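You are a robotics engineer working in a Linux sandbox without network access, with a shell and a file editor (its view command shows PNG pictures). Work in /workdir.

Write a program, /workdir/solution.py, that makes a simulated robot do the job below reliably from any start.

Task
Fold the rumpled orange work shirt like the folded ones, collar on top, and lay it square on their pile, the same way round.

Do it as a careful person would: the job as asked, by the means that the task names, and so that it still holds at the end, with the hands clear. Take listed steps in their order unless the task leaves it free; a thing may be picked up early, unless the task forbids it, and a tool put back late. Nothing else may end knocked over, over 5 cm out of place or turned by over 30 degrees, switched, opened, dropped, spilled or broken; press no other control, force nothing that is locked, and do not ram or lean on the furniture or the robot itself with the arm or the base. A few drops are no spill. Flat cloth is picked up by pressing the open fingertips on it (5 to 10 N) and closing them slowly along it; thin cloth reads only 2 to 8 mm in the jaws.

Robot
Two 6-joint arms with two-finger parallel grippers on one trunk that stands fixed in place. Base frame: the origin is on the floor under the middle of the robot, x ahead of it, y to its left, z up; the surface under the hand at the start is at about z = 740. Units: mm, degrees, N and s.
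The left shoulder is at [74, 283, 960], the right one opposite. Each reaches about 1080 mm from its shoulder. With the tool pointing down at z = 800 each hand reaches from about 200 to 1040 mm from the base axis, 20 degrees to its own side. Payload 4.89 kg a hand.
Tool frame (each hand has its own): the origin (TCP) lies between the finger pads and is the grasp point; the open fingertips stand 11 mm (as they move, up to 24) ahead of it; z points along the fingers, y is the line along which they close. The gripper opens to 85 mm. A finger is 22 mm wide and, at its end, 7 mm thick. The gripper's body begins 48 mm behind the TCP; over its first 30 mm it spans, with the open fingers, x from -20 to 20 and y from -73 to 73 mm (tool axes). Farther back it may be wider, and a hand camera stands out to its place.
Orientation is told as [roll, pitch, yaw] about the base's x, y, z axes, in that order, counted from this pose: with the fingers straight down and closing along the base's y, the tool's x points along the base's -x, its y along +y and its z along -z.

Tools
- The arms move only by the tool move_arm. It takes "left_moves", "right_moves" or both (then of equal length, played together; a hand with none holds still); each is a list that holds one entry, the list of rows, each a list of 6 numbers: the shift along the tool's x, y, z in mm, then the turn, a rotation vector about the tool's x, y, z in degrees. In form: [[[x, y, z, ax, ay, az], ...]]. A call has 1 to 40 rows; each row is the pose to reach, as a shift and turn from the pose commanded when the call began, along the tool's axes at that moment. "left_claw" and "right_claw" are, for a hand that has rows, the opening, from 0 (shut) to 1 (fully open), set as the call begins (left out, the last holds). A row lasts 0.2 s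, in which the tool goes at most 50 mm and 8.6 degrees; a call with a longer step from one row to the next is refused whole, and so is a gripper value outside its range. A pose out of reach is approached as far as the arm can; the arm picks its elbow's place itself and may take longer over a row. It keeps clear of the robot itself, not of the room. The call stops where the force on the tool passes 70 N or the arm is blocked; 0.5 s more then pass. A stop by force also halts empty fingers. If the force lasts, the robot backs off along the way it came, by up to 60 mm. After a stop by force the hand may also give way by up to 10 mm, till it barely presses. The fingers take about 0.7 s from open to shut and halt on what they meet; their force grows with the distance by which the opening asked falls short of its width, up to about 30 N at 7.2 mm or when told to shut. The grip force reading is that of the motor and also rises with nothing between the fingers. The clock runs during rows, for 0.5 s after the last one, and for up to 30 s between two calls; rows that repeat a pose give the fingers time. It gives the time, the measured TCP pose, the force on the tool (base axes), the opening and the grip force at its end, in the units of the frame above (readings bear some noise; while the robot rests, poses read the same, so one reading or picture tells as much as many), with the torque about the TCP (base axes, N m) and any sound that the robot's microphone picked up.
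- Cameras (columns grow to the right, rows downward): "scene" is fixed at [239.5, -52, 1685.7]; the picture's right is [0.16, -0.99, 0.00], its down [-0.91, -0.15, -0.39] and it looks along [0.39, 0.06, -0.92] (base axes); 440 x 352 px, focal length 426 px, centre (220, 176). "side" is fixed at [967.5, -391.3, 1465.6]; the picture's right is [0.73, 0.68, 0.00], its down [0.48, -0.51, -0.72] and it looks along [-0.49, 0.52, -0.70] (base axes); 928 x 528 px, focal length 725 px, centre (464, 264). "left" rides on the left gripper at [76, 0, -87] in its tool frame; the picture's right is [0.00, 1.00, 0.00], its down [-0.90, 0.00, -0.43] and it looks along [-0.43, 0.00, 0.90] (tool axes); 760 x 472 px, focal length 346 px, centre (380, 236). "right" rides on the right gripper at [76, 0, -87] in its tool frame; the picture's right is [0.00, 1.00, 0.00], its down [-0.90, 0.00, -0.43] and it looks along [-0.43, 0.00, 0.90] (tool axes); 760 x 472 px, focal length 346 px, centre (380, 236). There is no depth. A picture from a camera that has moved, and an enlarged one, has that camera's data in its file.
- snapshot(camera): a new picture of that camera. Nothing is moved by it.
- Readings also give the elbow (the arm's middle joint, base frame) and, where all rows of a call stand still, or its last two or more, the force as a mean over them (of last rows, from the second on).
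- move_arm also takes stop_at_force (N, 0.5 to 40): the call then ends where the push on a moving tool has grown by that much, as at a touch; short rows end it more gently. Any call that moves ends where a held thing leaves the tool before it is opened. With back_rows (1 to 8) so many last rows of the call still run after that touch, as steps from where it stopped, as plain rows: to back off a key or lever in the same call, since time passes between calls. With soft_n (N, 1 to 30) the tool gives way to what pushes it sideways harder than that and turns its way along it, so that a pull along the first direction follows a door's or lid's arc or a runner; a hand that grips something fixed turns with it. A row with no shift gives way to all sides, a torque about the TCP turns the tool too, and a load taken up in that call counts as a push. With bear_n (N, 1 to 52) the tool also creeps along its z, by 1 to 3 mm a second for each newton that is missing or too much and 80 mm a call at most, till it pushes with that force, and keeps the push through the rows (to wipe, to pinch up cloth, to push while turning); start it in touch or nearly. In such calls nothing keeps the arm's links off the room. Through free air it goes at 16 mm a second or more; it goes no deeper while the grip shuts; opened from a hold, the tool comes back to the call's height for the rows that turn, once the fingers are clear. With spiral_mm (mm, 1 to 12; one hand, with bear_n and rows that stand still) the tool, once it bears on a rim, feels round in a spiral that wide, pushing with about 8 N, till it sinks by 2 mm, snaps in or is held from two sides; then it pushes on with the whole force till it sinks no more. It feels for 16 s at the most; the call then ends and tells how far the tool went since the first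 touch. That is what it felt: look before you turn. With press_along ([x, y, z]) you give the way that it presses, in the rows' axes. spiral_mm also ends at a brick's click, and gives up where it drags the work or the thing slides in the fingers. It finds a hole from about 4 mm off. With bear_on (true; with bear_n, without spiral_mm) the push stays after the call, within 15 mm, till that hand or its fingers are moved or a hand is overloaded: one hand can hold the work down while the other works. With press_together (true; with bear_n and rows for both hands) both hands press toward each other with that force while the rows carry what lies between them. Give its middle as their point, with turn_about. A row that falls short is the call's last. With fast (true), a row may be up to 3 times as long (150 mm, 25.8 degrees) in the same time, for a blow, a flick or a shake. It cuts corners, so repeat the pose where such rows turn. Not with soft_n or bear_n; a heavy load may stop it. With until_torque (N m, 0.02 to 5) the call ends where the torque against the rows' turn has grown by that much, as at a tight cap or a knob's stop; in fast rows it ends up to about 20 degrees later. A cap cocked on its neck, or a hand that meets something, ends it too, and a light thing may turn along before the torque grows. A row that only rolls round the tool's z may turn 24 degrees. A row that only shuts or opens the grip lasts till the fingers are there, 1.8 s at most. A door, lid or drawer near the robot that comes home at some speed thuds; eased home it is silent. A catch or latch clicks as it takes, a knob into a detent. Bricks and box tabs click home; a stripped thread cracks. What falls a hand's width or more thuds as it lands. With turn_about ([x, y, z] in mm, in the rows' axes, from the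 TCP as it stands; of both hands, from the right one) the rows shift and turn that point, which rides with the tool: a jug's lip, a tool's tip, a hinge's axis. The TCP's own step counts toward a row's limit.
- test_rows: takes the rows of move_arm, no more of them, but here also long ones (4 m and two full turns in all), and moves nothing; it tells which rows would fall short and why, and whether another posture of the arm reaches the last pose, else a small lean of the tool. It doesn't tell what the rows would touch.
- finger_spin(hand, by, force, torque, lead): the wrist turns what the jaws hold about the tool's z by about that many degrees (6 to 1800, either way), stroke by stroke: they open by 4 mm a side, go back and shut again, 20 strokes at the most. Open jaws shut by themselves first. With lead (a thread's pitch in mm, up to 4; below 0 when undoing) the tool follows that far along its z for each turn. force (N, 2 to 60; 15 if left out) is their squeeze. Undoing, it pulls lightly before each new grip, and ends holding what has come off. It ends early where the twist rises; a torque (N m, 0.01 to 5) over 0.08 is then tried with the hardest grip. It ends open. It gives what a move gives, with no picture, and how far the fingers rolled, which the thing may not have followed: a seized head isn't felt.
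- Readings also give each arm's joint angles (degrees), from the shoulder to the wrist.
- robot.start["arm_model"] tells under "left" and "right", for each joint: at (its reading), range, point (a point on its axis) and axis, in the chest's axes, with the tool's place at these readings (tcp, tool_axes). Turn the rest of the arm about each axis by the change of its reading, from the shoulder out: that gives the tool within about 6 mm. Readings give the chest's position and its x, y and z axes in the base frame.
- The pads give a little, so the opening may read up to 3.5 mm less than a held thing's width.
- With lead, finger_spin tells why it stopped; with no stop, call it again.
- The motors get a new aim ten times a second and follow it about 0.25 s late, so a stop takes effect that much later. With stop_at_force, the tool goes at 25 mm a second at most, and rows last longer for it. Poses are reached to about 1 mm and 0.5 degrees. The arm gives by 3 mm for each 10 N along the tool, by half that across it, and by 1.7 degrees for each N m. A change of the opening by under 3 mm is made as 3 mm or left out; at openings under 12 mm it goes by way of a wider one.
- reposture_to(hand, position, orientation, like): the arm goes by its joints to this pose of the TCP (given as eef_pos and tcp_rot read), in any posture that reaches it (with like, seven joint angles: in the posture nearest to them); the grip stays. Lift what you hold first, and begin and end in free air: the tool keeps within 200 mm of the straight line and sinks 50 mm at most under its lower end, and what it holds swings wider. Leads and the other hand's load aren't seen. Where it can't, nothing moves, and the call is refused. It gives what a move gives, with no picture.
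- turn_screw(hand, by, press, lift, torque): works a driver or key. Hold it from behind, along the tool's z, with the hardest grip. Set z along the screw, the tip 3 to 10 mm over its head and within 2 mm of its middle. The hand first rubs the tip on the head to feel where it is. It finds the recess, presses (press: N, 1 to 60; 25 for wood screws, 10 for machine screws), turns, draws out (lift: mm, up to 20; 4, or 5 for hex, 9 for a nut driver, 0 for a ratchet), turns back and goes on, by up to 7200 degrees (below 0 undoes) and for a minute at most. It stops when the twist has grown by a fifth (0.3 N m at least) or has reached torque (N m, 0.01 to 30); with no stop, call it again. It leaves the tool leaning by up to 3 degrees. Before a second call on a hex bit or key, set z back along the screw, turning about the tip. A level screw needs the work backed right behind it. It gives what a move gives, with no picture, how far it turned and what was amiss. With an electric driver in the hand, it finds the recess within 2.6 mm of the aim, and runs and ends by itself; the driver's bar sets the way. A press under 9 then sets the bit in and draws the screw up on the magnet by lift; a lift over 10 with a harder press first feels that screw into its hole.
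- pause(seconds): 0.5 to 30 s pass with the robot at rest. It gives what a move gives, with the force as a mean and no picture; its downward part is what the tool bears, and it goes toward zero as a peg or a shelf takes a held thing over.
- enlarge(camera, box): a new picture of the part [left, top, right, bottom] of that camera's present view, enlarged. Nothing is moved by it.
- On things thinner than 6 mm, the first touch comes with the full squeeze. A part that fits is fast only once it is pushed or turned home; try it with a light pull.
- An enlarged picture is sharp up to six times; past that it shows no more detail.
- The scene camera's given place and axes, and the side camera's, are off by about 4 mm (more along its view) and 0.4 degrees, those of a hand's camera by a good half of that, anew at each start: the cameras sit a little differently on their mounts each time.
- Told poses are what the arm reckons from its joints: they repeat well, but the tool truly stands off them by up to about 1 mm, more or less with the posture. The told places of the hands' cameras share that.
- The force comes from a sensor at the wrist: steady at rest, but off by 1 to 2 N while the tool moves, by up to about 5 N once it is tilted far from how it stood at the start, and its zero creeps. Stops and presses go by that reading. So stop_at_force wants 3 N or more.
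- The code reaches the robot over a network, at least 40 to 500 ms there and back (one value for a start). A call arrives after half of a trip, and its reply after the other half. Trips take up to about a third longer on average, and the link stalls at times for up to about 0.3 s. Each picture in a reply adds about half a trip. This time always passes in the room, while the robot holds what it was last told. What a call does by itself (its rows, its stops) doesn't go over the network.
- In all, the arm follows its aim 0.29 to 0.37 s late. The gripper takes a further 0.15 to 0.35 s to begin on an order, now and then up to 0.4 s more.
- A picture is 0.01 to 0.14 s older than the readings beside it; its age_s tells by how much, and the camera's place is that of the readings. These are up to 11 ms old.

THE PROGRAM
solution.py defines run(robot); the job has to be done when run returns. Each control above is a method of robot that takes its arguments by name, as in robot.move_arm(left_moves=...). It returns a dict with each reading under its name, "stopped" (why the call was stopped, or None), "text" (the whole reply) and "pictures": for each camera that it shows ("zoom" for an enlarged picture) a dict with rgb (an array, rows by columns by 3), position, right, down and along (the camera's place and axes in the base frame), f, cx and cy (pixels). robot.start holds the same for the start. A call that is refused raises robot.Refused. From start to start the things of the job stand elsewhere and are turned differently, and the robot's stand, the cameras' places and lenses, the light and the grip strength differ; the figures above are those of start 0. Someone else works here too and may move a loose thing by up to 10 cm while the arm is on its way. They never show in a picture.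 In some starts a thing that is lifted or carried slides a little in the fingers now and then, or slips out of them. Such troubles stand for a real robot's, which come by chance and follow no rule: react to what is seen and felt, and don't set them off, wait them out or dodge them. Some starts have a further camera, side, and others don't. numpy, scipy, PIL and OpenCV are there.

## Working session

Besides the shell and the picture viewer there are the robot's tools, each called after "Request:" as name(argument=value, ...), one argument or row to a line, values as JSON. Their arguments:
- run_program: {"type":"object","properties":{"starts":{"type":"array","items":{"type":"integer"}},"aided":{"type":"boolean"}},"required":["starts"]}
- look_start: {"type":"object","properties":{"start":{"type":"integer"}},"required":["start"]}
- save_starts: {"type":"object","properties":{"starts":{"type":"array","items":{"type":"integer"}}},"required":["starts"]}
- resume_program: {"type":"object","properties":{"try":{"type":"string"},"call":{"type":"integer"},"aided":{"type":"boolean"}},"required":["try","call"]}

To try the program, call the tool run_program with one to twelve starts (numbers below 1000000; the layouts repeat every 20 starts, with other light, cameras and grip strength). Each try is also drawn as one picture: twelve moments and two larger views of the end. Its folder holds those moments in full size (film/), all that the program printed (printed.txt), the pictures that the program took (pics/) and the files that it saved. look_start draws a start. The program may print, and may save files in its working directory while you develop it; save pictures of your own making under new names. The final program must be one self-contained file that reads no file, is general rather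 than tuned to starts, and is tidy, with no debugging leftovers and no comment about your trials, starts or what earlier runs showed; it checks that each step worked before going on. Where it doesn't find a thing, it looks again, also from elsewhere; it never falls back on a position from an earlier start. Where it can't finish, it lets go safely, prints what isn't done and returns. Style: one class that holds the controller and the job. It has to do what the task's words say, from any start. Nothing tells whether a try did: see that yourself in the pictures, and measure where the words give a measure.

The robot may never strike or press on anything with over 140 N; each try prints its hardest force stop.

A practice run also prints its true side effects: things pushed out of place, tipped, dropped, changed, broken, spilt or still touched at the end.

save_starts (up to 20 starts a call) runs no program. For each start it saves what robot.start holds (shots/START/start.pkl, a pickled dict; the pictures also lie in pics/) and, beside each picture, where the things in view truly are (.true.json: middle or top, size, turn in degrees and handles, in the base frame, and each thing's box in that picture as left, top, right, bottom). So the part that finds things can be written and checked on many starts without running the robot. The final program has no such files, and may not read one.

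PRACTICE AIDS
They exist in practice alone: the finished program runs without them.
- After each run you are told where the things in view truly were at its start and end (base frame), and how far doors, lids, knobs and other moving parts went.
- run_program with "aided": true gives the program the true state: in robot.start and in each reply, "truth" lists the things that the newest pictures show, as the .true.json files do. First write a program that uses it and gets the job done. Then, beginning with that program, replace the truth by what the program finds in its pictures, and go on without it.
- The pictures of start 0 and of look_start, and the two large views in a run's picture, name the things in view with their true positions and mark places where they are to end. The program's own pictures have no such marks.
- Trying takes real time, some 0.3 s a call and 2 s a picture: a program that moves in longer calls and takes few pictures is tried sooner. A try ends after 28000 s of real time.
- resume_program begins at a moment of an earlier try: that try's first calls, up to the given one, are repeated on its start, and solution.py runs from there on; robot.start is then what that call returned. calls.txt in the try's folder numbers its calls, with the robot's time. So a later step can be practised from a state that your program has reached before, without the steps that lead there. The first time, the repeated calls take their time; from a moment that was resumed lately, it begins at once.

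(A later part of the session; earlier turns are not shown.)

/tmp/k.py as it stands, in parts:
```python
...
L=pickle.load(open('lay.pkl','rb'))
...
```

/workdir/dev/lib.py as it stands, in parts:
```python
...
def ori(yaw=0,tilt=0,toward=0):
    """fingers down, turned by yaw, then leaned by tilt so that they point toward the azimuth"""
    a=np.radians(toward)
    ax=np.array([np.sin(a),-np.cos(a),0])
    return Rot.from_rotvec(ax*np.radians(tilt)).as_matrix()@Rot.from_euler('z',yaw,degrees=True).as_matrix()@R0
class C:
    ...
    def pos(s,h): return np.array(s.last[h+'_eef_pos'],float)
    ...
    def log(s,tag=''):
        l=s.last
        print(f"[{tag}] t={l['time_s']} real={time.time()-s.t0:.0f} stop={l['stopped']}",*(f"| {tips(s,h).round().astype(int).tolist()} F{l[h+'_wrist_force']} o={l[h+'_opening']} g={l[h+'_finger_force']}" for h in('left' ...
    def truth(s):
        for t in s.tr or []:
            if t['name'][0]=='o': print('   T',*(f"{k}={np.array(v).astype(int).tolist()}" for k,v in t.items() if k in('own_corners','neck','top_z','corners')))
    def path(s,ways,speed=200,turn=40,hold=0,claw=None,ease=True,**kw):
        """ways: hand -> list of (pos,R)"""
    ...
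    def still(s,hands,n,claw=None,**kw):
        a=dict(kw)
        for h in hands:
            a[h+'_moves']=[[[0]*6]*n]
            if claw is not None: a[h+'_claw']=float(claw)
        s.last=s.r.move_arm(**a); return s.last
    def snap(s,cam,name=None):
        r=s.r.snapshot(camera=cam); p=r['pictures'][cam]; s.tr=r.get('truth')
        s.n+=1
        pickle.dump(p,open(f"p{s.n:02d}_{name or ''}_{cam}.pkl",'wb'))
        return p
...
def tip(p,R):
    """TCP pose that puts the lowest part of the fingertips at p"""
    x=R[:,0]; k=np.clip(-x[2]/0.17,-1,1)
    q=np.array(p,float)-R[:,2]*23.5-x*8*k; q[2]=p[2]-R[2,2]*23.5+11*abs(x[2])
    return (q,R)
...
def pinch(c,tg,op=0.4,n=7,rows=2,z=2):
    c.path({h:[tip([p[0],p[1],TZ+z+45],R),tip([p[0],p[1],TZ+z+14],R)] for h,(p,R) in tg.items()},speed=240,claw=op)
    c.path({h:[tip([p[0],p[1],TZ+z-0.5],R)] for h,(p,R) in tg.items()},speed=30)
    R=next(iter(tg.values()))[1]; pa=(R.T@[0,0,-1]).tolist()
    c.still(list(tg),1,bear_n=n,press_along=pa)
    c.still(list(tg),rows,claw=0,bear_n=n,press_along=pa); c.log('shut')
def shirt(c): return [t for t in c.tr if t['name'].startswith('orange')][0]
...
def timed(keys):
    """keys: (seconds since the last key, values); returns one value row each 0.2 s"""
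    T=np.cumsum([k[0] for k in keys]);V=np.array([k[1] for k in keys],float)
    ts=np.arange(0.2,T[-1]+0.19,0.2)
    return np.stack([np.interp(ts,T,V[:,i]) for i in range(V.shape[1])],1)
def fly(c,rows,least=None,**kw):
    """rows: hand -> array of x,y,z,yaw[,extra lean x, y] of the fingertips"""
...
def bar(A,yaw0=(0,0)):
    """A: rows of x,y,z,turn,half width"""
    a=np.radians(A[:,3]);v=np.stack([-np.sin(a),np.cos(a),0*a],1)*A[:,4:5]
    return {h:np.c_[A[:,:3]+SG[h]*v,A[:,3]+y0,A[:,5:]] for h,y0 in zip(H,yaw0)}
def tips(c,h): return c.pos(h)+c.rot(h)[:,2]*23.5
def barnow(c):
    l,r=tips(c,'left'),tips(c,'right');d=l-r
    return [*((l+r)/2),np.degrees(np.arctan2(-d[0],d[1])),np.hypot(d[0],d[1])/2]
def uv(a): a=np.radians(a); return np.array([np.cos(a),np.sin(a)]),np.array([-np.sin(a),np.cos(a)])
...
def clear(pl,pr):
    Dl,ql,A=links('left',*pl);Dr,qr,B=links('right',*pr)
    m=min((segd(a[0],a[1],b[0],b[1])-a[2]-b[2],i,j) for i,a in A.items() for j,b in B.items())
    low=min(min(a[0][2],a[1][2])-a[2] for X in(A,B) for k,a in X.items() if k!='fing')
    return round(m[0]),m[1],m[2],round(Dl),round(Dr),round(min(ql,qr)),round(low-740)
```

```bash
cd /workdir && cat last.sh sheet.py top.py rv.py pv.py chain.py mk.sh; cat runs/009_start0/printed.txt | head -80; ls runs/009_start0 runs/009_start0/pics runs/009_start0/film
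```

```text
#!/bin/bash
# last.sh npics width [run]
cd /workdir; N=${3:-$(ls runs | tail -1 | cut -d_ -f1)}; F=""; for R in $(ls -dv runs/${N}_*); do echo -n "$R "; F="$F $(ls $R/pics/*.png | tail -$1)"; done; python3 sheet.py $1 $2 $F; date
import sys,cv2,numpy as np,glob,os
# usage: sheet.py cols width files...
cols=int(sys.argv[1]);w=int(sys.argv[2]);fs=sys.argv[3:]
ims=[]
for f in fs:
    im=cv2.imread(f); im=cv2.resize(im,(w,int(im.shape[0]*w/im.shape[1])),interpolation=cv2.INTER_AREA if w<im.shape[1] else cv2.INTER_CUBIC)
    cv2.putText(im,os.path.basename(f)[:-4],(4,16),0,0.55,(0,255,255),1,cv2.LINE_AA); ims.append(im)
rows=[]
for i in range(0,len(ims),cols):
    r=ims[i:i+cols];h=max(x.shape[0] for x in r)
    r=[np.pad(x,((0,h-x.shape[0]),(0,0),(0,0))) for x in r]+[np.zeros((h,w,3),'u1')]*(cols-len(r))
    rows.append(np.hstack(r))
cv2.imwrite('/workdir/m.png',np.vstack(rows))
import pickle,cv2,numpy as np,json
def rect(p,z=742,res=4.,x0=1200,x1=150,y0=950,y1=-950):
    xs=np.arange(x0,x1,-res);ys=np.arange(y0,y1,-res)
    X,Y=np.meshgrid(xs,ys,indexing='ij')
    P=np.stack([X,Y,np.full_like(X,z)],-1)-p['position']
    d=P@p['along'];u=p['cx']+p['f']*(P@p['right'])/d;v=p['cy']+p['f']*(P@p['down'])/d
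    u[d<=0]=-9
    return cv2.remap(p['rgb'][...,::-1].copy(),(u-.5).astype('f4'),(v-.5).astype('f4'),cv2.INTER_LINEAR)
if __name__=='__main__':
    ims=[]
    for s in range(20):
        d=pickle.load(open(f'shots/{s}/start.pkl','rb'))
        T={}
        for c in d['pictures']:
            for t in json.load(open(f'shots/{s}/pics/000_{c}.true.json'))['things']:
                T[(t['name'],tuple(t['centre']))]=t
        print(s,d['left_eef_pos'],d['right_eef_pos'],d['left_tcp_rot'],d['chest position'])
        for t in T.values(): print('   ',{k:v for k,v in t.items() if k not in('box','corners','name')})
        out=None
        for c in ['side','left','right','scene']:
            im=rect(d['pictures'][c])
            if out is None: out=im
            else:
                m=im.sum(-1)>0; out[m]=im[m]
        cv2.putText(out,str(s),(5,25),0,0.9,(0,255,255),2)
        ims.append(out)
    cv2.imwrite('m.png',np.vstack([np.hstack(ims[i:i+4]) for i in range(0,20,4)]))
import sys,pickle,cv2,numpy as np
from top import rect
def view(f,z,x0,x1,y0,y1,res):
    p=pickle.load(open(f,'rb')) if isinstance(f,str) else f
    im=rect(p,z,res,x1,x0,y1,y0); g=im.copy()
    for x in range(-2000,2000,50):
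        if x0<=x<=x1:
            r=int(round((x1-x)/res)); cv2.line(g,(0,r),(9999,r),(255,255,255),1)
        if y0<=x<=y1:
            r=int(round((y1-x)/res)); cv2.line(g,(r,0),(r,9999),(255,255,255),1)
    im=cv2.addWeighted(im,.82,g,.18,0)
    for x in range(-2000,2000,100):
        cv2.putText(im,str(x),(0,int((x1-x)/res)+4),0,.4,(0,255,255),1); cv2.putText(im,str(x),(int((y1-x)/res)-12,10),0,.4,(0,255,255),1)
    return im
if __name__=='__main__':
    a=list(map(float,sys.argv[1:7]))
    cv2.imwrite('/workdir/m.png',np.hstack([view(f,*a) for f in sys.argv[7:]]))
import pickle,numpy as np,cv2
from rv import view
def inframe(p,c,a):
    a=np.radians(a);M=np.array([[np.cos(a),np.sin(a),0],[-np.sin(a),np.cos(a),0],[0,0,1]])
    q=dict(p);q['position']=M@(p['position']-[c[0],c[1],0])
    for k in('right','down','along'):q[k]=M@p[k]
    return q
if __name__=='__main__':
    L=pickle.load(open('lay.pkl','rb'));ims=[]
    for s,c in[(5,'right'),(9,'right'),(15,'right'),(6,'scene'),(18,'side'),(9,'side')]:
        d=pickle.load(open(f'shots/{s}/start.pkl','rb'))
        im=view(inframe(d['pictures'][c],L[s]['c'],L[s]['a']),772,-240,240,-200,200,.8)
        cv2.rectangle(im,(int(57/.8),int(54/.8)),(int(343/.8),int(426/.8)),(255,0,255),1);ims.append(im)
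    cv2.imwrite('m2.png',np.vstack([np.hstack(ims[:3]),np.hstack(ims[3:])]))
import numpy as np
def swing(L,keys,damp=1.0,lag=0.12,n=30,T=None):
    """linear-ish PBD chain; keys (dt,y,z) ; returns t, hand, tip; floor at z=0"""
    Tk=np.cumsum([k[0] for k in keys]);V=np.array([k[1:] for k in keys],float)
    dt=0.0005;x=np.tile(V[0],(n+1,1));x[:,1]-=np.arange(n+1)*L/n;v=x*0;h=V[0].copy();out=[]
    w=np.ones(n+1);w[0]=0
    for i in range(int((T or Tk[-1]+.6)/dt)):
        t=i*dt;g=np.array([np.interp(t,Tk,V[:,0]),np.interp(t,Tk,V[:,1])]);h+=(g-h)*dt/lag
        v[:,1]-=9810*dt;v*=1-damp*dt;x0=x.copy();x=x+v*dt;x[0]=h
        for _ in range(2):
          for o in(0,1):
            a=np.arange(o,n,2);d=x[a+1]-x[a];l=np.linalg.norm(d,axis=1);c=(d*((l-L/n)/l/(w[a]+w[a+1]))[:,None])
            x[a]+=c*w[a,None];x[a+1]-=c*w[a+1,None]
        m=x[:,1]<0;dx=x[m,0]-x0[m,0];x[m,0]-=np.clip(dx,.7*x[m,1],-.7*x[m,1]);x[m,1]=0
        v=(x-x0)/dt
        if i%200==0: out.append([t,*h,*x[-1]])
    return np.array(out),x
if __name__=='__main__':
    np.set_printoptions(precision=1,suppress=True,linewidth=150)
    for damp in(0.3,1.5,3):
        o,_=swing(682,[(0,155,760),(.6,95,750),(.8,-115,720),(.4,-35,670),(1.,118,483)],damp);print(damp,o[-1],o[:,3].min())
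        o,_=swing(682,[(0,155,760),(.6,95,760),(.8,-115,740),(.4,-115,705),(.4,-15,640),(1.,118,483)],damp);print(damp,o[-1],o[:,3].min())
        o,_=swing(682,[(0,185,760),(.6,-115,740),(.2,-115,700),(.2,-100,620),(.4,-50,520),(1.,118,383)],damp);print(damp,o[-1],o[:,3].min())
        if damp==1.5: print(o[:20])
#!/bin/bash
cat /workdir/dev/lib.py /workdir/dev/$1.py > /workdir/solution.py; date
/workdir/runs/009_start0
[shut] t=10.3 real=51 stop=None | [872, 284, 743] F[-0.3, -0.4, 7.5] o=5.1 g=7.6 | [873, -159, 743] F[-1.3, 1.0, 7.1] o=3.2 g=30.1
[pinch] t=10.3 real=51 stop=None | [872, 284, 743] F[-0.3, -0.4, 7.5] o=5.1 g=7.6 | [873, -159, 743] F[-1.3, 1.0, 7.1] o=3.2 g=30.1
  clear (92, 'upper', 'tool', 568, 748, 81, 37)
[laid] t=18.9 real=121 stop=None | [888, 525, 753] F[0.6, -2.1, 2.6] o=4.0 g=3.6 | [450, 524, 754] F[1.3, -0.8, 3.0] o=2.9 g=29.9
  clear (82, 'upper', 'tool', 553, 715, 80, 57)
[look] t=23.3 real=143 stop=None | [700, 490, 1197] F[0.4, -0.5, -0.3] o=34.0 g=0.2 | [673, 51, 1199] F[0.3, 0.1, -0.2] o=33.2 g=0.2
   T corners=[[382, -4, 741], [1004, 43, 744], [885, 561, 757], [427, 537, 755]] top_z=772 own_corners=[[878, 565, 768], [436, 514, 746], [416, 45, 741], [984, 27, 747]] neck=[623, -45, 742]
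[shut] t=33.9 real=195 stop=None | [798, 537, 745] F[-0.8, -0.1, 6.5] o=4.0 g=6.2 | [768, 8, 743] F[-0.2, 1.9, 7.0] o=4.4 g=6.7
[pinch2] t=33.9 real=195 stop=None | [798, 537, 745] F[-0.8, -0.1, 6.5] o=4.0 g=6.2 | [768, 8, 743] F[-0.2, 1.9, 7.0] o=4.4 g=6.7
  clear (397, 'w1', 'cam', 632, 710, 90, 98)
[hang2] t=37.0 real=212 stop=None | [662, 499, 1246] F[0.6, -0.5, -0.6] o=3.2 g=4.3 | [807, -23, 1245] F[0.2, 0.8, -0.6] o=4.0 g=5.6
   T corners=[[787, -90, 934], [841, -113, 1028], [732, 509, 1209], [630, 461, 886]] top_z=1260 own_corners=[[742, 500, 1207], [627, 433, 882], [738, 5, 766], [842, 21, 1057]] neck=[839, -77, 1100]
  clear (376, 'elbow', 'elbow', 347, 530, 90, 162)
[laid2] t=42.2 real=243 stop=None | [681, 502, 751] F[-1.6, 0.1, 2.7] o=3.2 g=5.5 | [821, -16, 751] F[-0.9, 0.0, 0.0] o=4.0 g=5.3
  clear (295, 'tool', 'cam', 592, 794, 89, 162)
   T corners=[[628, -173, 759], [850, -86, 749], [668, 510, 762], [441, 436, 758]] top_z=781 own_corners=[[650, 480, 741], [485, 392, 741], [789, 17, 741], [630, -32, 745]] neck=[713, -140, 742]
runs/009_start0:
calls.txt
film
film.png
p01_flat_left.pkl
p02_flat_right.pkl
p03_hang_side.pkl
p04_strip_left.pkl
p05_strip_right.pkl
p06_strip_side.pkl
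pics
printed.txt
solution.py

runs/009_start0/film:
00_0s.png
01_10s.png
02_10s.png
03_19s.png
04_19s.png
05_26s.png
06_26s.png
07_34s.png
08_34s.png
09_42s.png
10_42s.png
11_47s.png

runs/009_start0/pics:
000_left.json
000_left.png
000_right.json
000_right.png
000_scene.json
000_scene.png
000_side.json
000_side.png
010_left.json
010_left.png
011_right.json
011_right.png
019_side.json
019_side.png
024_left.json
024_left.png
025_right.json
025_right.png
026_side.json
026_side.png
```

View /workdir/runs/009_start0/film.png

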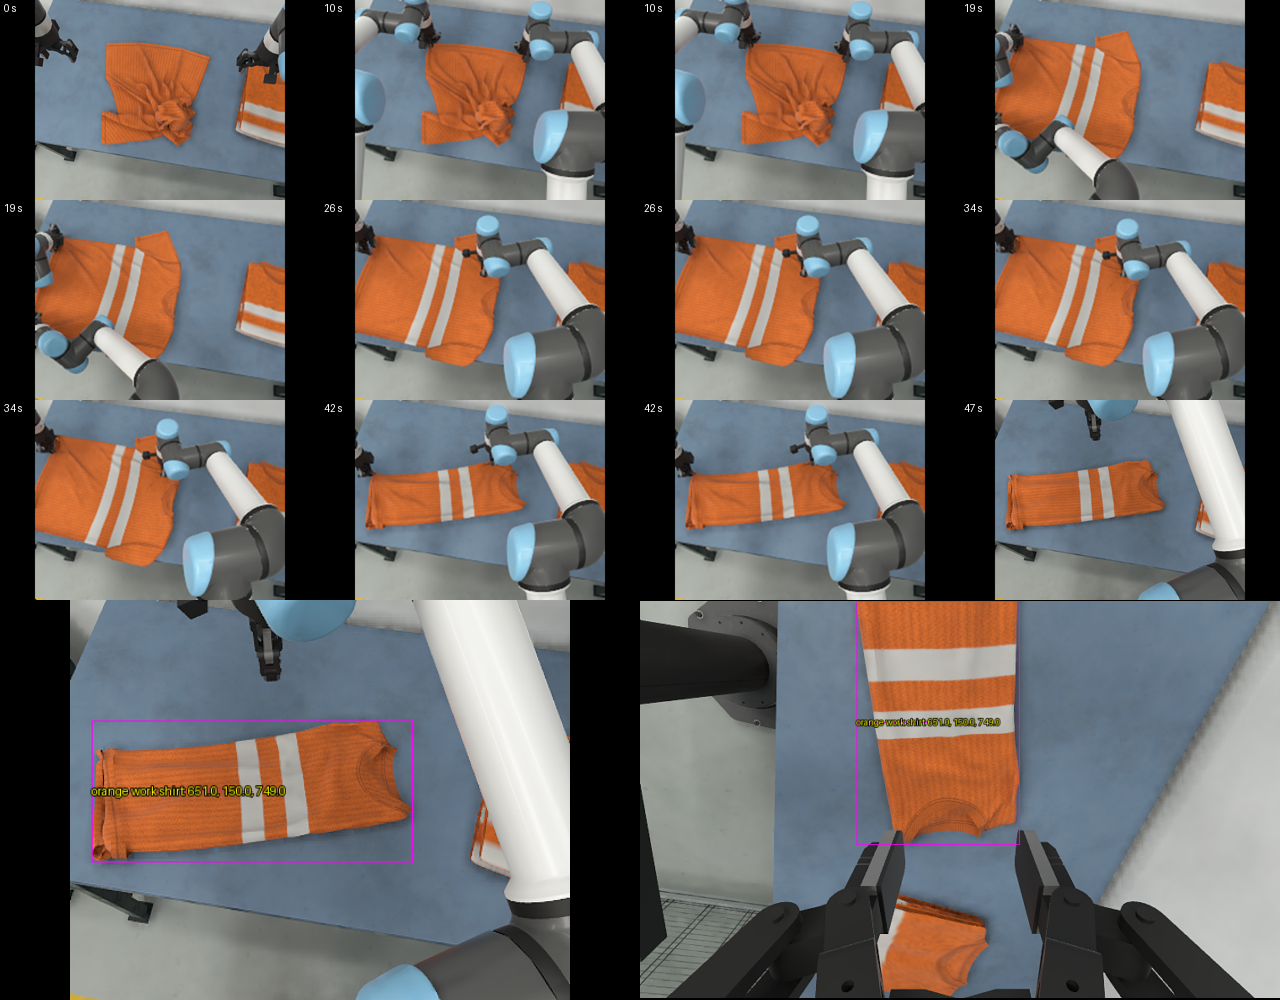

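View /workdir/start0/pics/000_side.png

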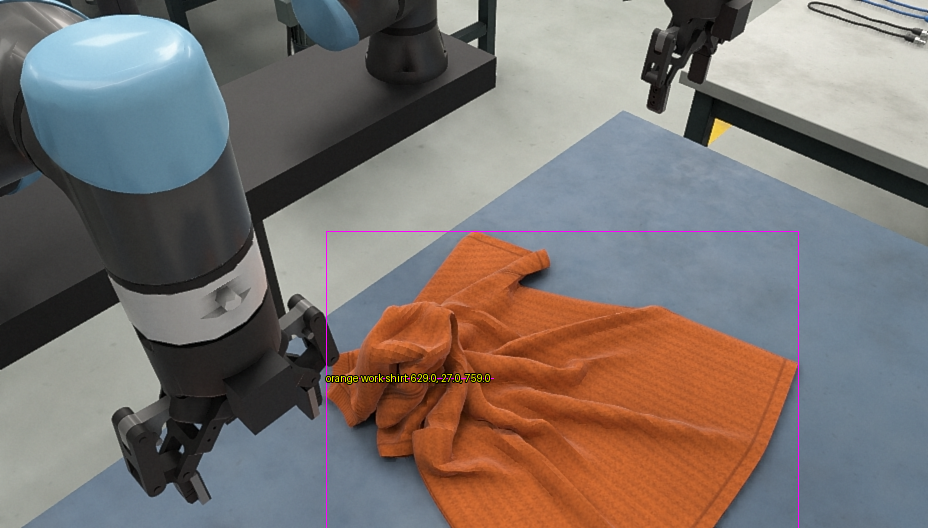

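```bash
cd /workdir && tail -8 runs/009_start0/calls.txt | cut -c1-150; python3 rv.py 755 350 1050 -700 600 1.6 runs/009_start0/p04_strip_left.pkl runs/009_start0/p05_strip_right.pkl; python3 -c "
import pickle;L=pickle.load(open('lay.pkl','rb'))
for s in range(20): print(s,{k:(v if k!='shirt' else '') for k,v in L[s].items() if k in('c','a')})"
```

```text
14 37.0 s move_arm
15 37.0 s snapshot
16 42.2 s move_arm
17 43.8 s move_arm
18 46.6 s move_arm
19 46.6 s snapshot
20 46.9 s snapshot
21 47.0 s snapshot
0 {'c': array([ 710., -471.]), 'a': -7.0}
1 {'c': array([ 700., -436.]), 'a': -2.0}
2 {'c': array([ 750., -348.]), 'a': -14.0}
3 {'c': array([ 774., -449.]), 'a': -8.0}
4 {'c': array([ 737., -434.]), 'a': 7.0}
5 {'c': array([ 491., -420.]), 'a': -7.0}
6 {'c': array([ 628., -426.]), 'a': 2.0}
7 {'c': array([ 702., -536.]), 'a': 12.0}
8 {'c': array([ 656., -427.]), 'a': 15.0}
9 {'c': array([ 417., -513.]), 'a': -2.0}
10 {'c': array([ 751., -522.]), 'a': 5.0}
11 {'c': array([ 673., -249.]), 'a': 6.0}
12 {'c': array([ 629., -480.]), 'a': 16.0}
13 {'c': array([ 650., -423.]), 'a': -2.0}
14 {'c': array([ 575., -339.]), 'a': 6.0}
15 {'c': array([ 622., -498.]), 'a': 5.0}
16 {'c': array([ 645., -483.]), 'a': -9.0}
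17 {'c': array([ 723., -419.]), 'a': 7.0}
18 {'c': array([ 565., -294.]), 'a': 10.0}
19 {'c': array([ 693., -502.]), 'a': -11.0}
```

View /workdir/m.png

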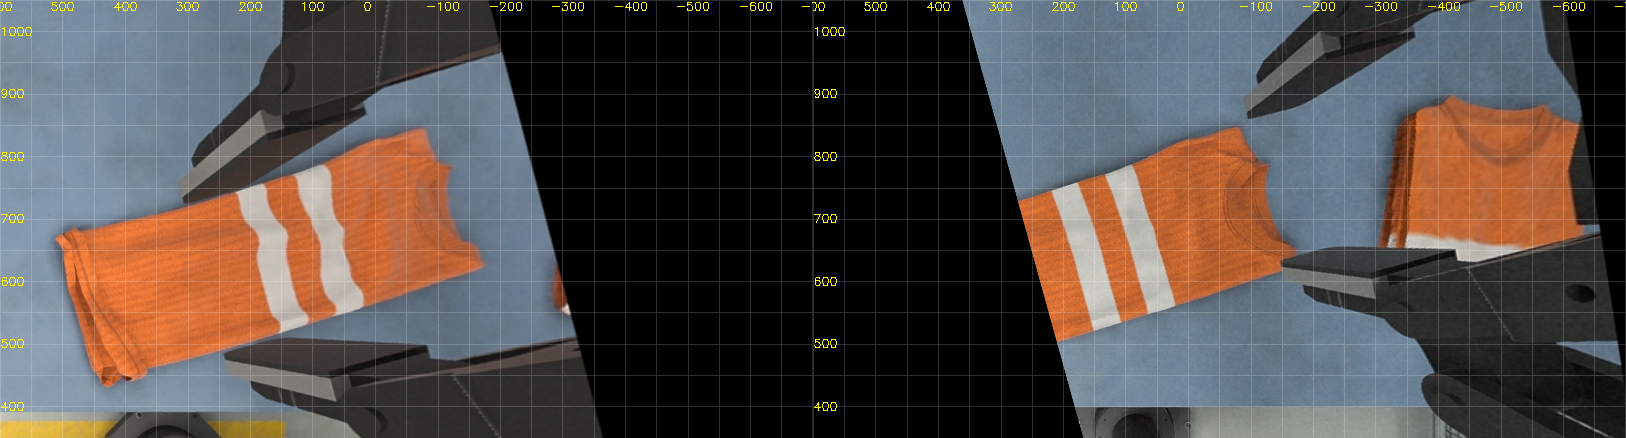

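```bash
cd /workdir && cat > t1.py <<'E'
import sys;sys.path.insert(0,'dev')
from lib import *
for sep in(192,235):
 for T in(17,35,60):
  n,w=uv(T);m=np.array([630,190.])
  for tl,tr in[(0,0),(0,20),(10,20),(0,30),(15,15)]:
    Rl=ori(T-180,tl,T+180);Rr=ori(T,tr,T)
    print(sep,T,tl,tr,clear(tip([*(m+n*sep/2),750],Rl),tip([*(m-n*sep/2),750],Rr)))
L=pickle.load(open('lay.pkl','rb'))
for s in range(20):
    u,v=uv(L[s]['a']);print(s,[int(np.linalg.norm(L[s]['c']+k*u+115*v-BASE['left'])) for k in(-178,-30,50,150,200)],(L[s]['c']-230*u-115*v).round())
E
python3 t1.py; which gcc cc g++ numba; python3 -c "import numba" ; nproc
```

```text
192 17 0 0 (23, 'w1', 'tool', 581, 644, 90, 72)
192 17 0 20 (96, 'w1', 'tool', 581, 577, 81, 69)
192 17 10 20 (136, 'fing', 'fing', 617, 577, 81, 69)
192 17 0 30 (130, 'w1', 'tool', 581, 549, 76, 53)
192 17 15 15 (136, 'fing', 'fing', 638, 594, 84, 71)
192 35 0 0 (46, 'w1', 'tool', 561, 631, 90, 72)
192 35 0 20 (115, 'w1', 'tool', 561, 553, 89, 69)
192 35 10 20 (136, 'fing', 'fing', 589, 553, 84, 69)
192 35 0 30 (144, 'tool', 'fing', 561, 519, 88, 53)
192 35 15 15 (136, 'fing', 'fing', 606, 573, 81, 71)
192 60 0 0 (84, 'w2', 'tool', 524, 632, 90, 72)
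192 60 0 20 (136, 'tool', 'tool', 524, 553, 81, 69)
192 60 10 20 (136, 'fing', 'fing', 537, 553, 81, 69)
192 60 0 30 (144, 'tool', 'fing', 524, 517, 75, 53)
192 60 15 15 (136, 'fing', 'fing', 546, 573, 78, 71)
235 17 0 0 (63, 'w1', 'w2', 600, 626, 90, 72)
235 17 0 20 (135, 'w1', 'tool', 600, 560, 81, 69)
235 17 10 20 (172, 'upper', 'tool', 635, 560, 81, 69)
235 17 0 30 (166, 'w1', 'tool', 600, 533, 76, 53)
235 17 15 15 (165, 'upper', 'tool', 657, 576, 83, 71)
235 35 0 0 (83, 'w1', 'tool', 575, 610, 90, 72)
235 35 0 20 (153, 'w1', 'tool', 575, 532, 89, 69)
235 35 10 20 (179, 'fing', 'fing', 604, 532, 84, 69)
235 35 0 30 (182, 'w1', 'tool', 575, 498, 88, 53)
235 35 15 15 (179, 'fing', 'fing', 621, 551, 82, 71)
235 60 0 0 (119, 'w1', 'tool', 530, 611, 90, 72)
235 60 0 20 (179, 'tool', 'tool', 530, 532, 80, 69)
235 60 10 20 (179, 'fing', 'fing', 545, 532, 80, 69)
235 60 0 30 (184, 'tool', 'fing', 530, 496, 75, 53)
235 60 15 15 (179, 'fing', 'fing', 555, 552, 78, 71)
0 [898, 1000, 1059, 1137, 1177] [ 468. -557.]
1 [870, 961, 1016, 1089, 1127] [ 466. -543.]
2 [820, 946, 1016, 1106, 1152] [ 499. -404.]
3 [916, 1026, 1090, 1172, 1214] [ 530. -531.]
4 [903, 976, 1022, 1086, 1119] [ 523. -576.]
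5 [753, 833, 883, 952, 988] [ 249. -506.]
6 [832, 906, 953, 1018, 1052] [ 402. -549.]
7 [986, 1033, 1067, 1115, 1142] [ 501. -696.]
8 [875, 917, 948, 995, 1022] [ 464. -598.]
9 [832, 881, 917, 968, 997] [ 183. -620.]
10 [981, 1054, 1100, 1163, 1196] [ 532. -657.]
11 [712, 798, 851, 923, 961] [ 456. -387.]
12 [914, 945, 971, 1011, 1035] [ 440. -654.]
13 [833, 920, 973, 1044, 1081] [ 416. -530.]
14 [739, 802, 845, 906, 938] [ 358. -477.]
15 [900, 960, 1000, 1056, 1087] [ 403. -633.]
16 [873, 971, 1030, 1106, 1146] [ 400. -561.]
17 [883, 956, 1002, 1065, 1099] [ 509. -561.]
18 [703, 758, 797, 854, 886] [ 358. -447.]
19 [911, 1018, 1079, 1159, 1201] [ 445. -571.]
2which: no gcc in (/usr/local/sbin:/usr/local/bin:/usr/sbin:/usr/bin:/sbin:/bin)
which: no cc in (/usr/local/sbin:/usr/local/bin:/usr/sbin:/usr/bin:/sbin:/bin)
which: no g++ in (/usr/local/sbin:/usr/local/bin:/usr/sbin:/usr/bin:/sbin:/bin)
which: no numba in (/usr/local/sbin:/usr/local/bin:/usr/sbin:/usr/bin:/sbin:/bin)
Traceback (most recent call last):
  File "<string>", line 1, in <module>
    import numba
ModuleNotFoundError: No module named 'numba'
```

```bash
cd /workdir && cat >> dev/lib.py <<'E'
def splay(A,yaw0,sl,sr):
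    B=bar(A,yaw0);a=np.radians(A[:,3]);v=np.stack([-np.sin(a),np.cos(a)],1)
    return {'left':np.c_[B['left'],-sl*v],'right':np.c_[B['right'],sr*v]}
E
cat > dev/e9.py <<'E'
def run(robot):
    c=C(robot); c.still(H,1); c.tr=None
    pc=np.array([710,-471.]);a=-7;pu,pv=uv(a)
    T=18;n,w=uv(T);m=np.array([628,193.]);hw=97
    l,r=tips(c,'left'),tips(c,'right')
    Rl,Rr=ori(T-180),ori(T,20,T)
    c.path({'left':[tip([*(m+n*hw+w*60),1050],ori(T-150)),tip([*(m+n*hw),850],Rl)],'right':[tip([*(m-n*hw-w*100),1050],ori(T-30,10,T)),tip([*(m-n*hw),850],Rr)]},claw=0.5)
    pinch(c,{'left':(m+n*hw,Rl),'right':(m-n*hw,Rr)},op=0.5,n=9,rows=1,z=5)
    b=barnow(c)
    def at(s,z,w=hw+4): return [*(pc+s*pu),779+z,a,w]
    ky=[(0,b),(1.6,[b[0],b[1],1170,b[3],hw+4]),(.4,[b[0],b[1],1170,b[3],hw+4])]
    fly(c,splay(timed(ky),(-90,90),0,20)); c.log('up'); c.snap('side','hang');c.truth()
    ky=[(0,barnow(c)),(2.6,at(-230,400)),(.6,at(-230,400))]
    fly(c,splay(timed(ky),(-90,90),0,20)); c.log('over'); c.snap('side','hang');c.snap('scene','hang');c.truth()
    ky=[(0,at(-230,400)),(.4,at(-40,380)),(.2,at(-30,290)),(.2,at(-70,160)),(.2,at(-110,70)),(.6,at(-178,25))]
    fly(c,splay(timed(ky),(-90,90),0,20)); c.log('laid'); c.snap('scene','laid');c.truth()
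    c.still(H,1,claw=0.5)
    l,r=tips(c,'left'),tips(c,'right')
    c.path({'left':[(c.pos('left')+[-20,20,60],None),([560,100,1000],ori(-60))],'right':[(c.pos('right')+[-20,-20,60],None),([*(pc-pu*60),1100],ori(a))]})
    c.snap('right','end');c.snap('scene','end');c.truth()
E
./mk.sh e9
```

```text
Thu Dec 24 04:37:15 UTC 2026
```

Request:
resume_program(
  try="009_start0",
  call=18,
  aided=true,
)

```text
start 0: the program ran to its end; ended at 75 s after 17 calls; force stops 0; side effects: none; picture: runs/010_start0/film.png
truly, at the start (base frame, mm): orange work shirt middle [629.0, 27.0, 759.0], its own corners (two of the hem, then the upper outer ends) [[885.0, 308.0, 742.0], [886.0, -183.0, 742.0], [582.0, -128.0, 741.0], [421.0, 181.0, 741.0]], the middle of its top edge [500.0, -132.0, 747.0], 52% lying open; folded work shirt middle [710.0, -471.0, 769.0], turned -97.0 degrees; folded work shirt middle [715.0, -471.0, 749.0], turned -99.0 degrees
truly, at the end (base frame, mm): orange work shirt middle [658.0, -481.0, 801.0], its own corners (two of the hem, then the upper outer ends) [[714.0, -363.0, 780.0], [615.0, -625.0, 742.0], [613.0, -539.0, 780.0], [696.0, -481.0, 782.0]], the middle of its top edge [647.0, -482.0, 781.0], 21% lying open; folded work shirt middle [710.0, -471.0, 769.0], turned -97.0 degrees; folded work shirt middle [715.0, -471.0, 749.0], turned -99.0 degrees
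[shut] t=60.6 real=48 stop=None | [721, 222, 745] F[0.8, -1.3, 8.6] o=6.5 g=12.1 | [546, 166, 747] F[-0.9, 1.0, 9.7] o=3.6 g=29.7
  clear (99, 'w1', 'tool', 587, 581, 82, 114)
[up] t=63.3 real=62 stop=None | [732, 226, 1165] F[-0.6, -0.3, -0.8] o=6.1 g=10.6 | [537, 165, 1165] F[0.4, 0.6, -0.5] o=3.2 g=29.3
   T corners=[[507, 90, 843], [766, 186, 869], [747, 291, 881], [457, 185, 842]] top_z=1181 own_corners=[[741, 245, 867], [457, 185, 842], [576, 190, 856], [615, 168, 900]] neck=[613, 150, 827]
  clear (124, 'w1', 'tool', 751, 667, 84, 162)
[over] t=67.3 real=86 stop=None | [496, -343, 1177] F[0.1, -0.8, -1.0] o=4.8 g=29.5 | [469, -543, 1177] F[0.2, 0.6, -0.4] o=3.2 g=30.0
   T corners=[[515, -605, 873], [560, -339, 876], [456, -304, 895], [399, -609, 855]] top_z=1197 own_corners=[[499, -327, 882], [399, -609, 855], [447, -509, 865], [490, -465, 911]] neck=[501, -473, 839]
  clear (161, 'fing', 'fing', 755, 401, 74, 119)
[laid] t=69.7 real=108 stop=None | [546, -349, 805] F[0.5, -0.2, 0.5] o=4.4 g=29.7 | [521, -552, 805] F[1.2, 0.9, 0.2] o=3.2 g=29.5
   T corners=[[730, -622, 792], [754, -345, 789], [549, -328, 804], [509, -577, 802]] top_z=858 own_corners=[[714, -363, 780], [615, -625, 742], [613, -538, 780], [696, -481, 782]] neck=[647, -482, 781]
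   T corners=[[730, -622, 791], [747, -334, 788], [533, -335, 800], [510, -575, 799]] top_z=857 own_corners=[[714, -363, 780], [615, -625, 742], [613, -539, 780], [696, -481, 782]] neck=[647, -482, 781]
```

```bash
cd /workdir && N=$(ls runs | tail -1); python3 sheet.py 3 620 $(ls runs/$N/pics/*.png | tail -6)
```

```text
(no output)
```

View /workdir/m.png

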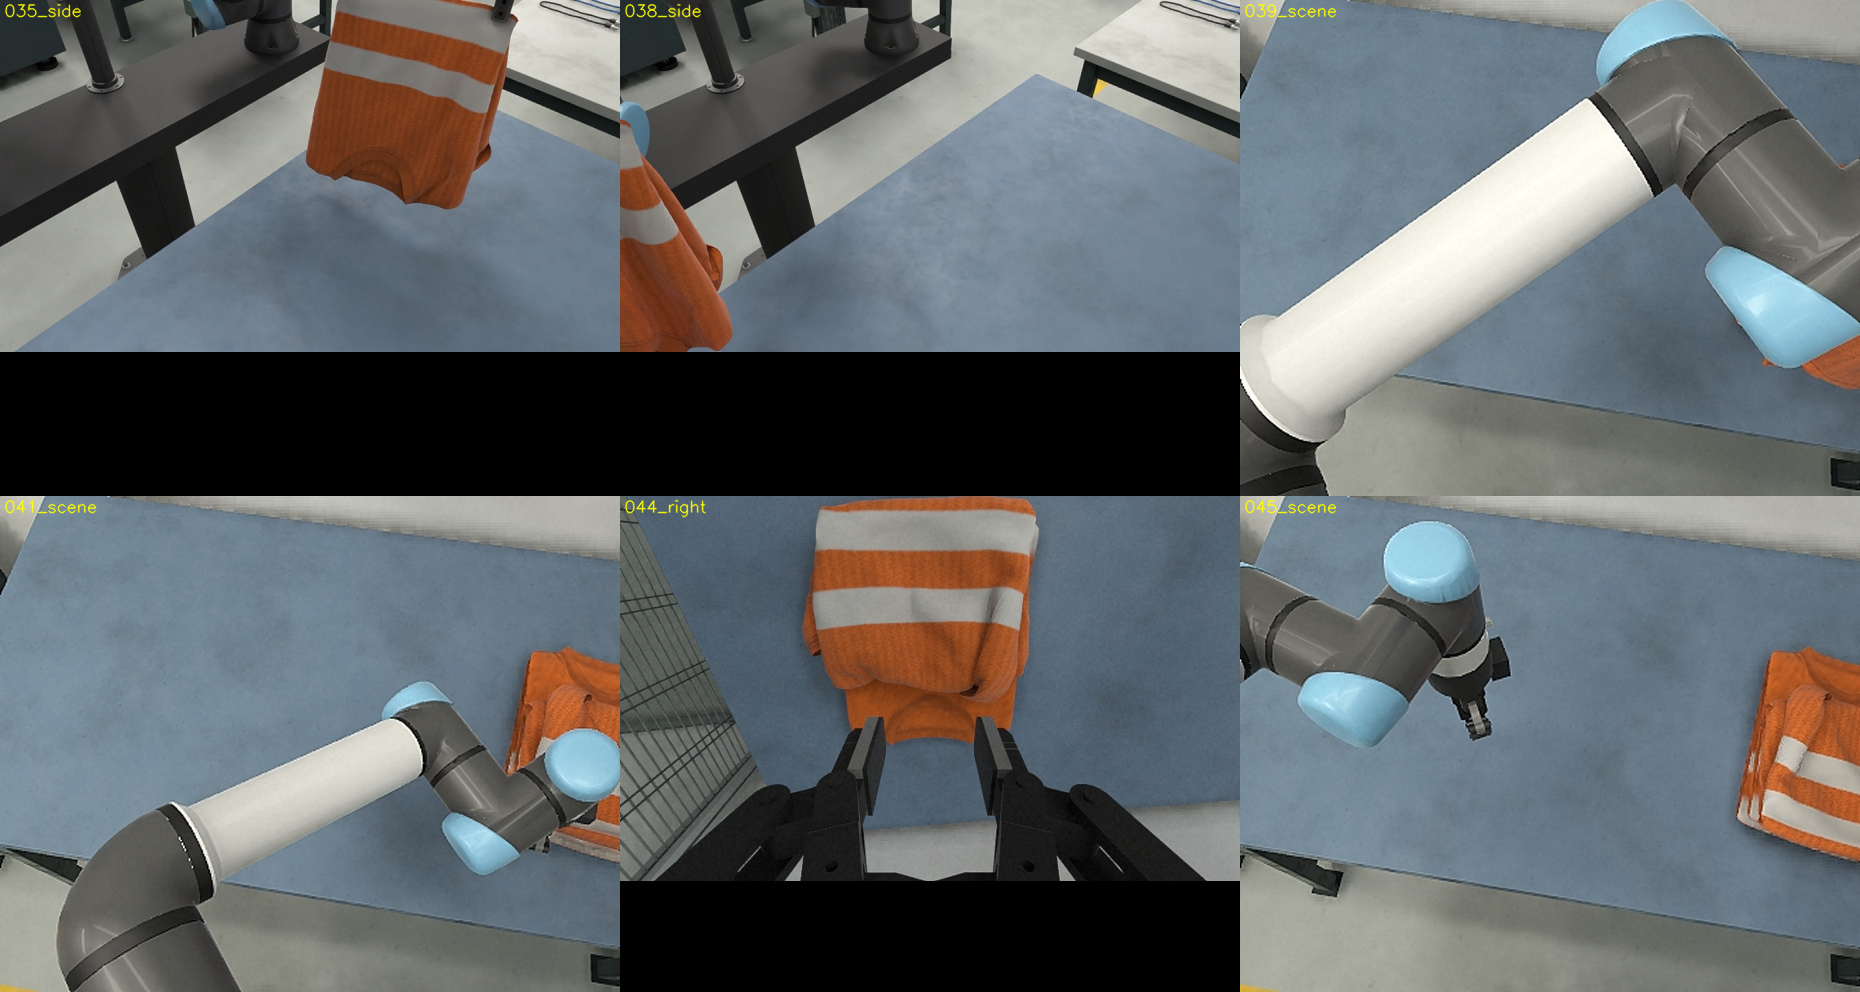

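```bash
cd /workdir && cat runs/010_start0/calls.txt | tail -20 | tr '\n' ';'; cat > dev/e10.py <<'E'
def run(robot):
    c=C(robot); c.still(H,1); c.tr=None
    pc=np.array([710,-471.]);a=-7;pu,pv=uv(a);hw=97
    def at(s,z,w=hw+4): return [*(pc+s*pu),779+z,a,w]
    def watch(n):
        t0=c.last['time_s'];print(' hand',((tips(c,'left')[:2]-pc)@pu).round(),((tips(c,'right')[:2]-pc)@pu).round(),t0,'truth' in c.last and len(c.last['truth']))
        for i in range(n):
            r=robot.enlarge(camera='right',box=[300,200,460,400]) if i%2 else robot.snapshot(camera='right');c.tr=r['truth'];S=shirt(c);k=np.array(S['neck'])
            print('  ',r.get('time_s'),round((k[:2]-pc)@pu),k[2]-779)
    fly(c,splay(timed([(0,barnow(c)),(.4,at(-250,430)),(.6,at(-250,430))]),(-90,90),0,20));watch(1)
    fly(c,splay(timed([(0,at(-250,430)),(.4,at(-40,430))]),(-90,90),0,20));watch(8)
    c.still(H,3)
    fly(c,splay(timed([(0,at(-40,430)),(.4,at(-320,430))]),(-90,90),0,20));watch(8)
    c.still(H,3)
    fly(c,splay(timed([(0,at(-320,430)),(.4,at(-40,430))]),(-90,90),0,20));watch(8)
E
./mk.sh e10
```

```text
16 42.2 s move_arm;17 43.8 s move_arm;18 46.6 s move_arm;19 48.3 s move_arm;20 51.8 s move_arm;21 52.8 s move_arm;22 54.1 s move_arm;23 54.9 s move_arm;24 60.6 s move_arm;25 63.3 s move_arm;26 63.3 s snapshot;27 67.3 s move_arm;28 67.3 s snapshot;29 67.4 s snapshot;30 69.7 s move_arm;31 69.8 s snapshot;32 71.3 s move_arm;33 74.7 s move_arm;34 74.8 s snapshot;35 75.0 s snapshot;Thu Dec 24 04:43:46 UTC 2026
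```

Request:
resume_program(
  try="010_start0",
  call=27,
  aided=true,
)

```text
start 0: the program ran to its end; ended at 80 s after 32 calls; force stops 0; side effects: work shirt is still touched; picture: runs/011_start0/film.png
truly, at the start (base frame, mm): orange work shirt middle [629.0, 27.0, 759.0], its own corners (two of the hem, then the upper outer ends) [[885.0, 308.0, 742.0], [886.0, -183.0, 742.0], [582.0, -128.0, 741.0], [421.0, 181.0, 741.0]], the middle of its top edge [500.0, -132.0, 747.0], 52% lying open; folded work shirt middle [710.0, -471.0, 769.0], turned -97.0 degrees; folded work shirt middle [715.0, -471.0, 749.0], turned -99.0 degrees
truly, at the end (base frame, mm): orange work shirt middle [668.0, -481.0, 1040.0], its own corners (two of the hem, then the upper outer ends) [[681.0, -358.0, 910.0], [595.0, -626.0, 885.0], [622.0, -547.0, 896.0], [669.0, -447.0, 927.0]], the middle of its top edge [673.0, -494.0, 873.0], 10% lying open
  clear (164, 'fing', 'fing', 792, 599, 75, 162)
 hand -249.0 -250.0 69.8 1
   None -212 94.0
  clear (167, 'fing', 'fing', 791, 665, 73, 162)
 hand -42.0 -40.0 71.3 1
   None -39 96.0
   None -95 101.0
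   None -122 108.0
   None -123 110.0
   None -91 102.0
   None -38 96.0
   None 6 98.0
   None 36 104.0
  clear (123, 'w1', 'elbow', 753, 580, 77, 162)
 hand -317.0 -320.0 75.3 1
   None -275 93.0
   None -330 91.0
   None -363 95.0
   None -371 96.0
   None -360 94.0
   None -336 92.0
   None -301 91.0
   None -274 93.0
  clear (168, 'fing', 'fing', 765, 645, 74, 162)
 hand -38.0 -38.0 79.5 1
   None 138 140.0
   None 81 114.0
   None 7 96.0
   None -71 95.0
   None -128 109.0
   None -146 116.0
   None -126 108.0
   None -70 96.0
```

```bash
cd /workdir && N=$(ls runs | tail -1); tail -42 runs/$N/calls.txt | tr '\n' ';'; python3 sheet.py 4 470 $(ls runs/$N/pics/*right.png | tail -12)
```

```text
18 46.6 s move_arm;19 48.3 s move_arm;20 51.8 s move_arm;21 52.8 s move_arm;22 54.1 s move_arm;23 54.9 s move_arm;24 60.6 s move_arm;25 63.3 s move_arm;26 63.3 s snapshot;27 67.3 s move_arm;28 68.1 s move_arm;29 69.8 s move_arm;30 69.8 s snapshot;31 71.3 s move_arm;32 71.4 s snapshot;33 71.5 s enlarge;34 71.6 s snapshot;35 71.7 s enlarge;36 71.8 s snapshot;37 71.9 s enlarge;38 72.0 s snapshot;39 72.1 s enlarge;40 73.4 s move_arm;41 75.3 s move_arm;42 75.4 s snapshot;43 75.5 s enlarge;44 75.6 s snapshot;45 75.7 s enlarge;46 75.8 s snapshot;47 75.9 s enlarge;48 76.0 s snapshot;49 76.1 s enlarge;50 78.3 s move_arm;51 79.5 s move_arm;52 79.6 s snapshot;53 79.7 s enlarge;54 79.8 s snapshot;55 79.8 s enlarge;56 79.9 s snapshot;57 80.0 s enlarge;58 80.1 s snapshot;59 80.2 s enlarge;
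```

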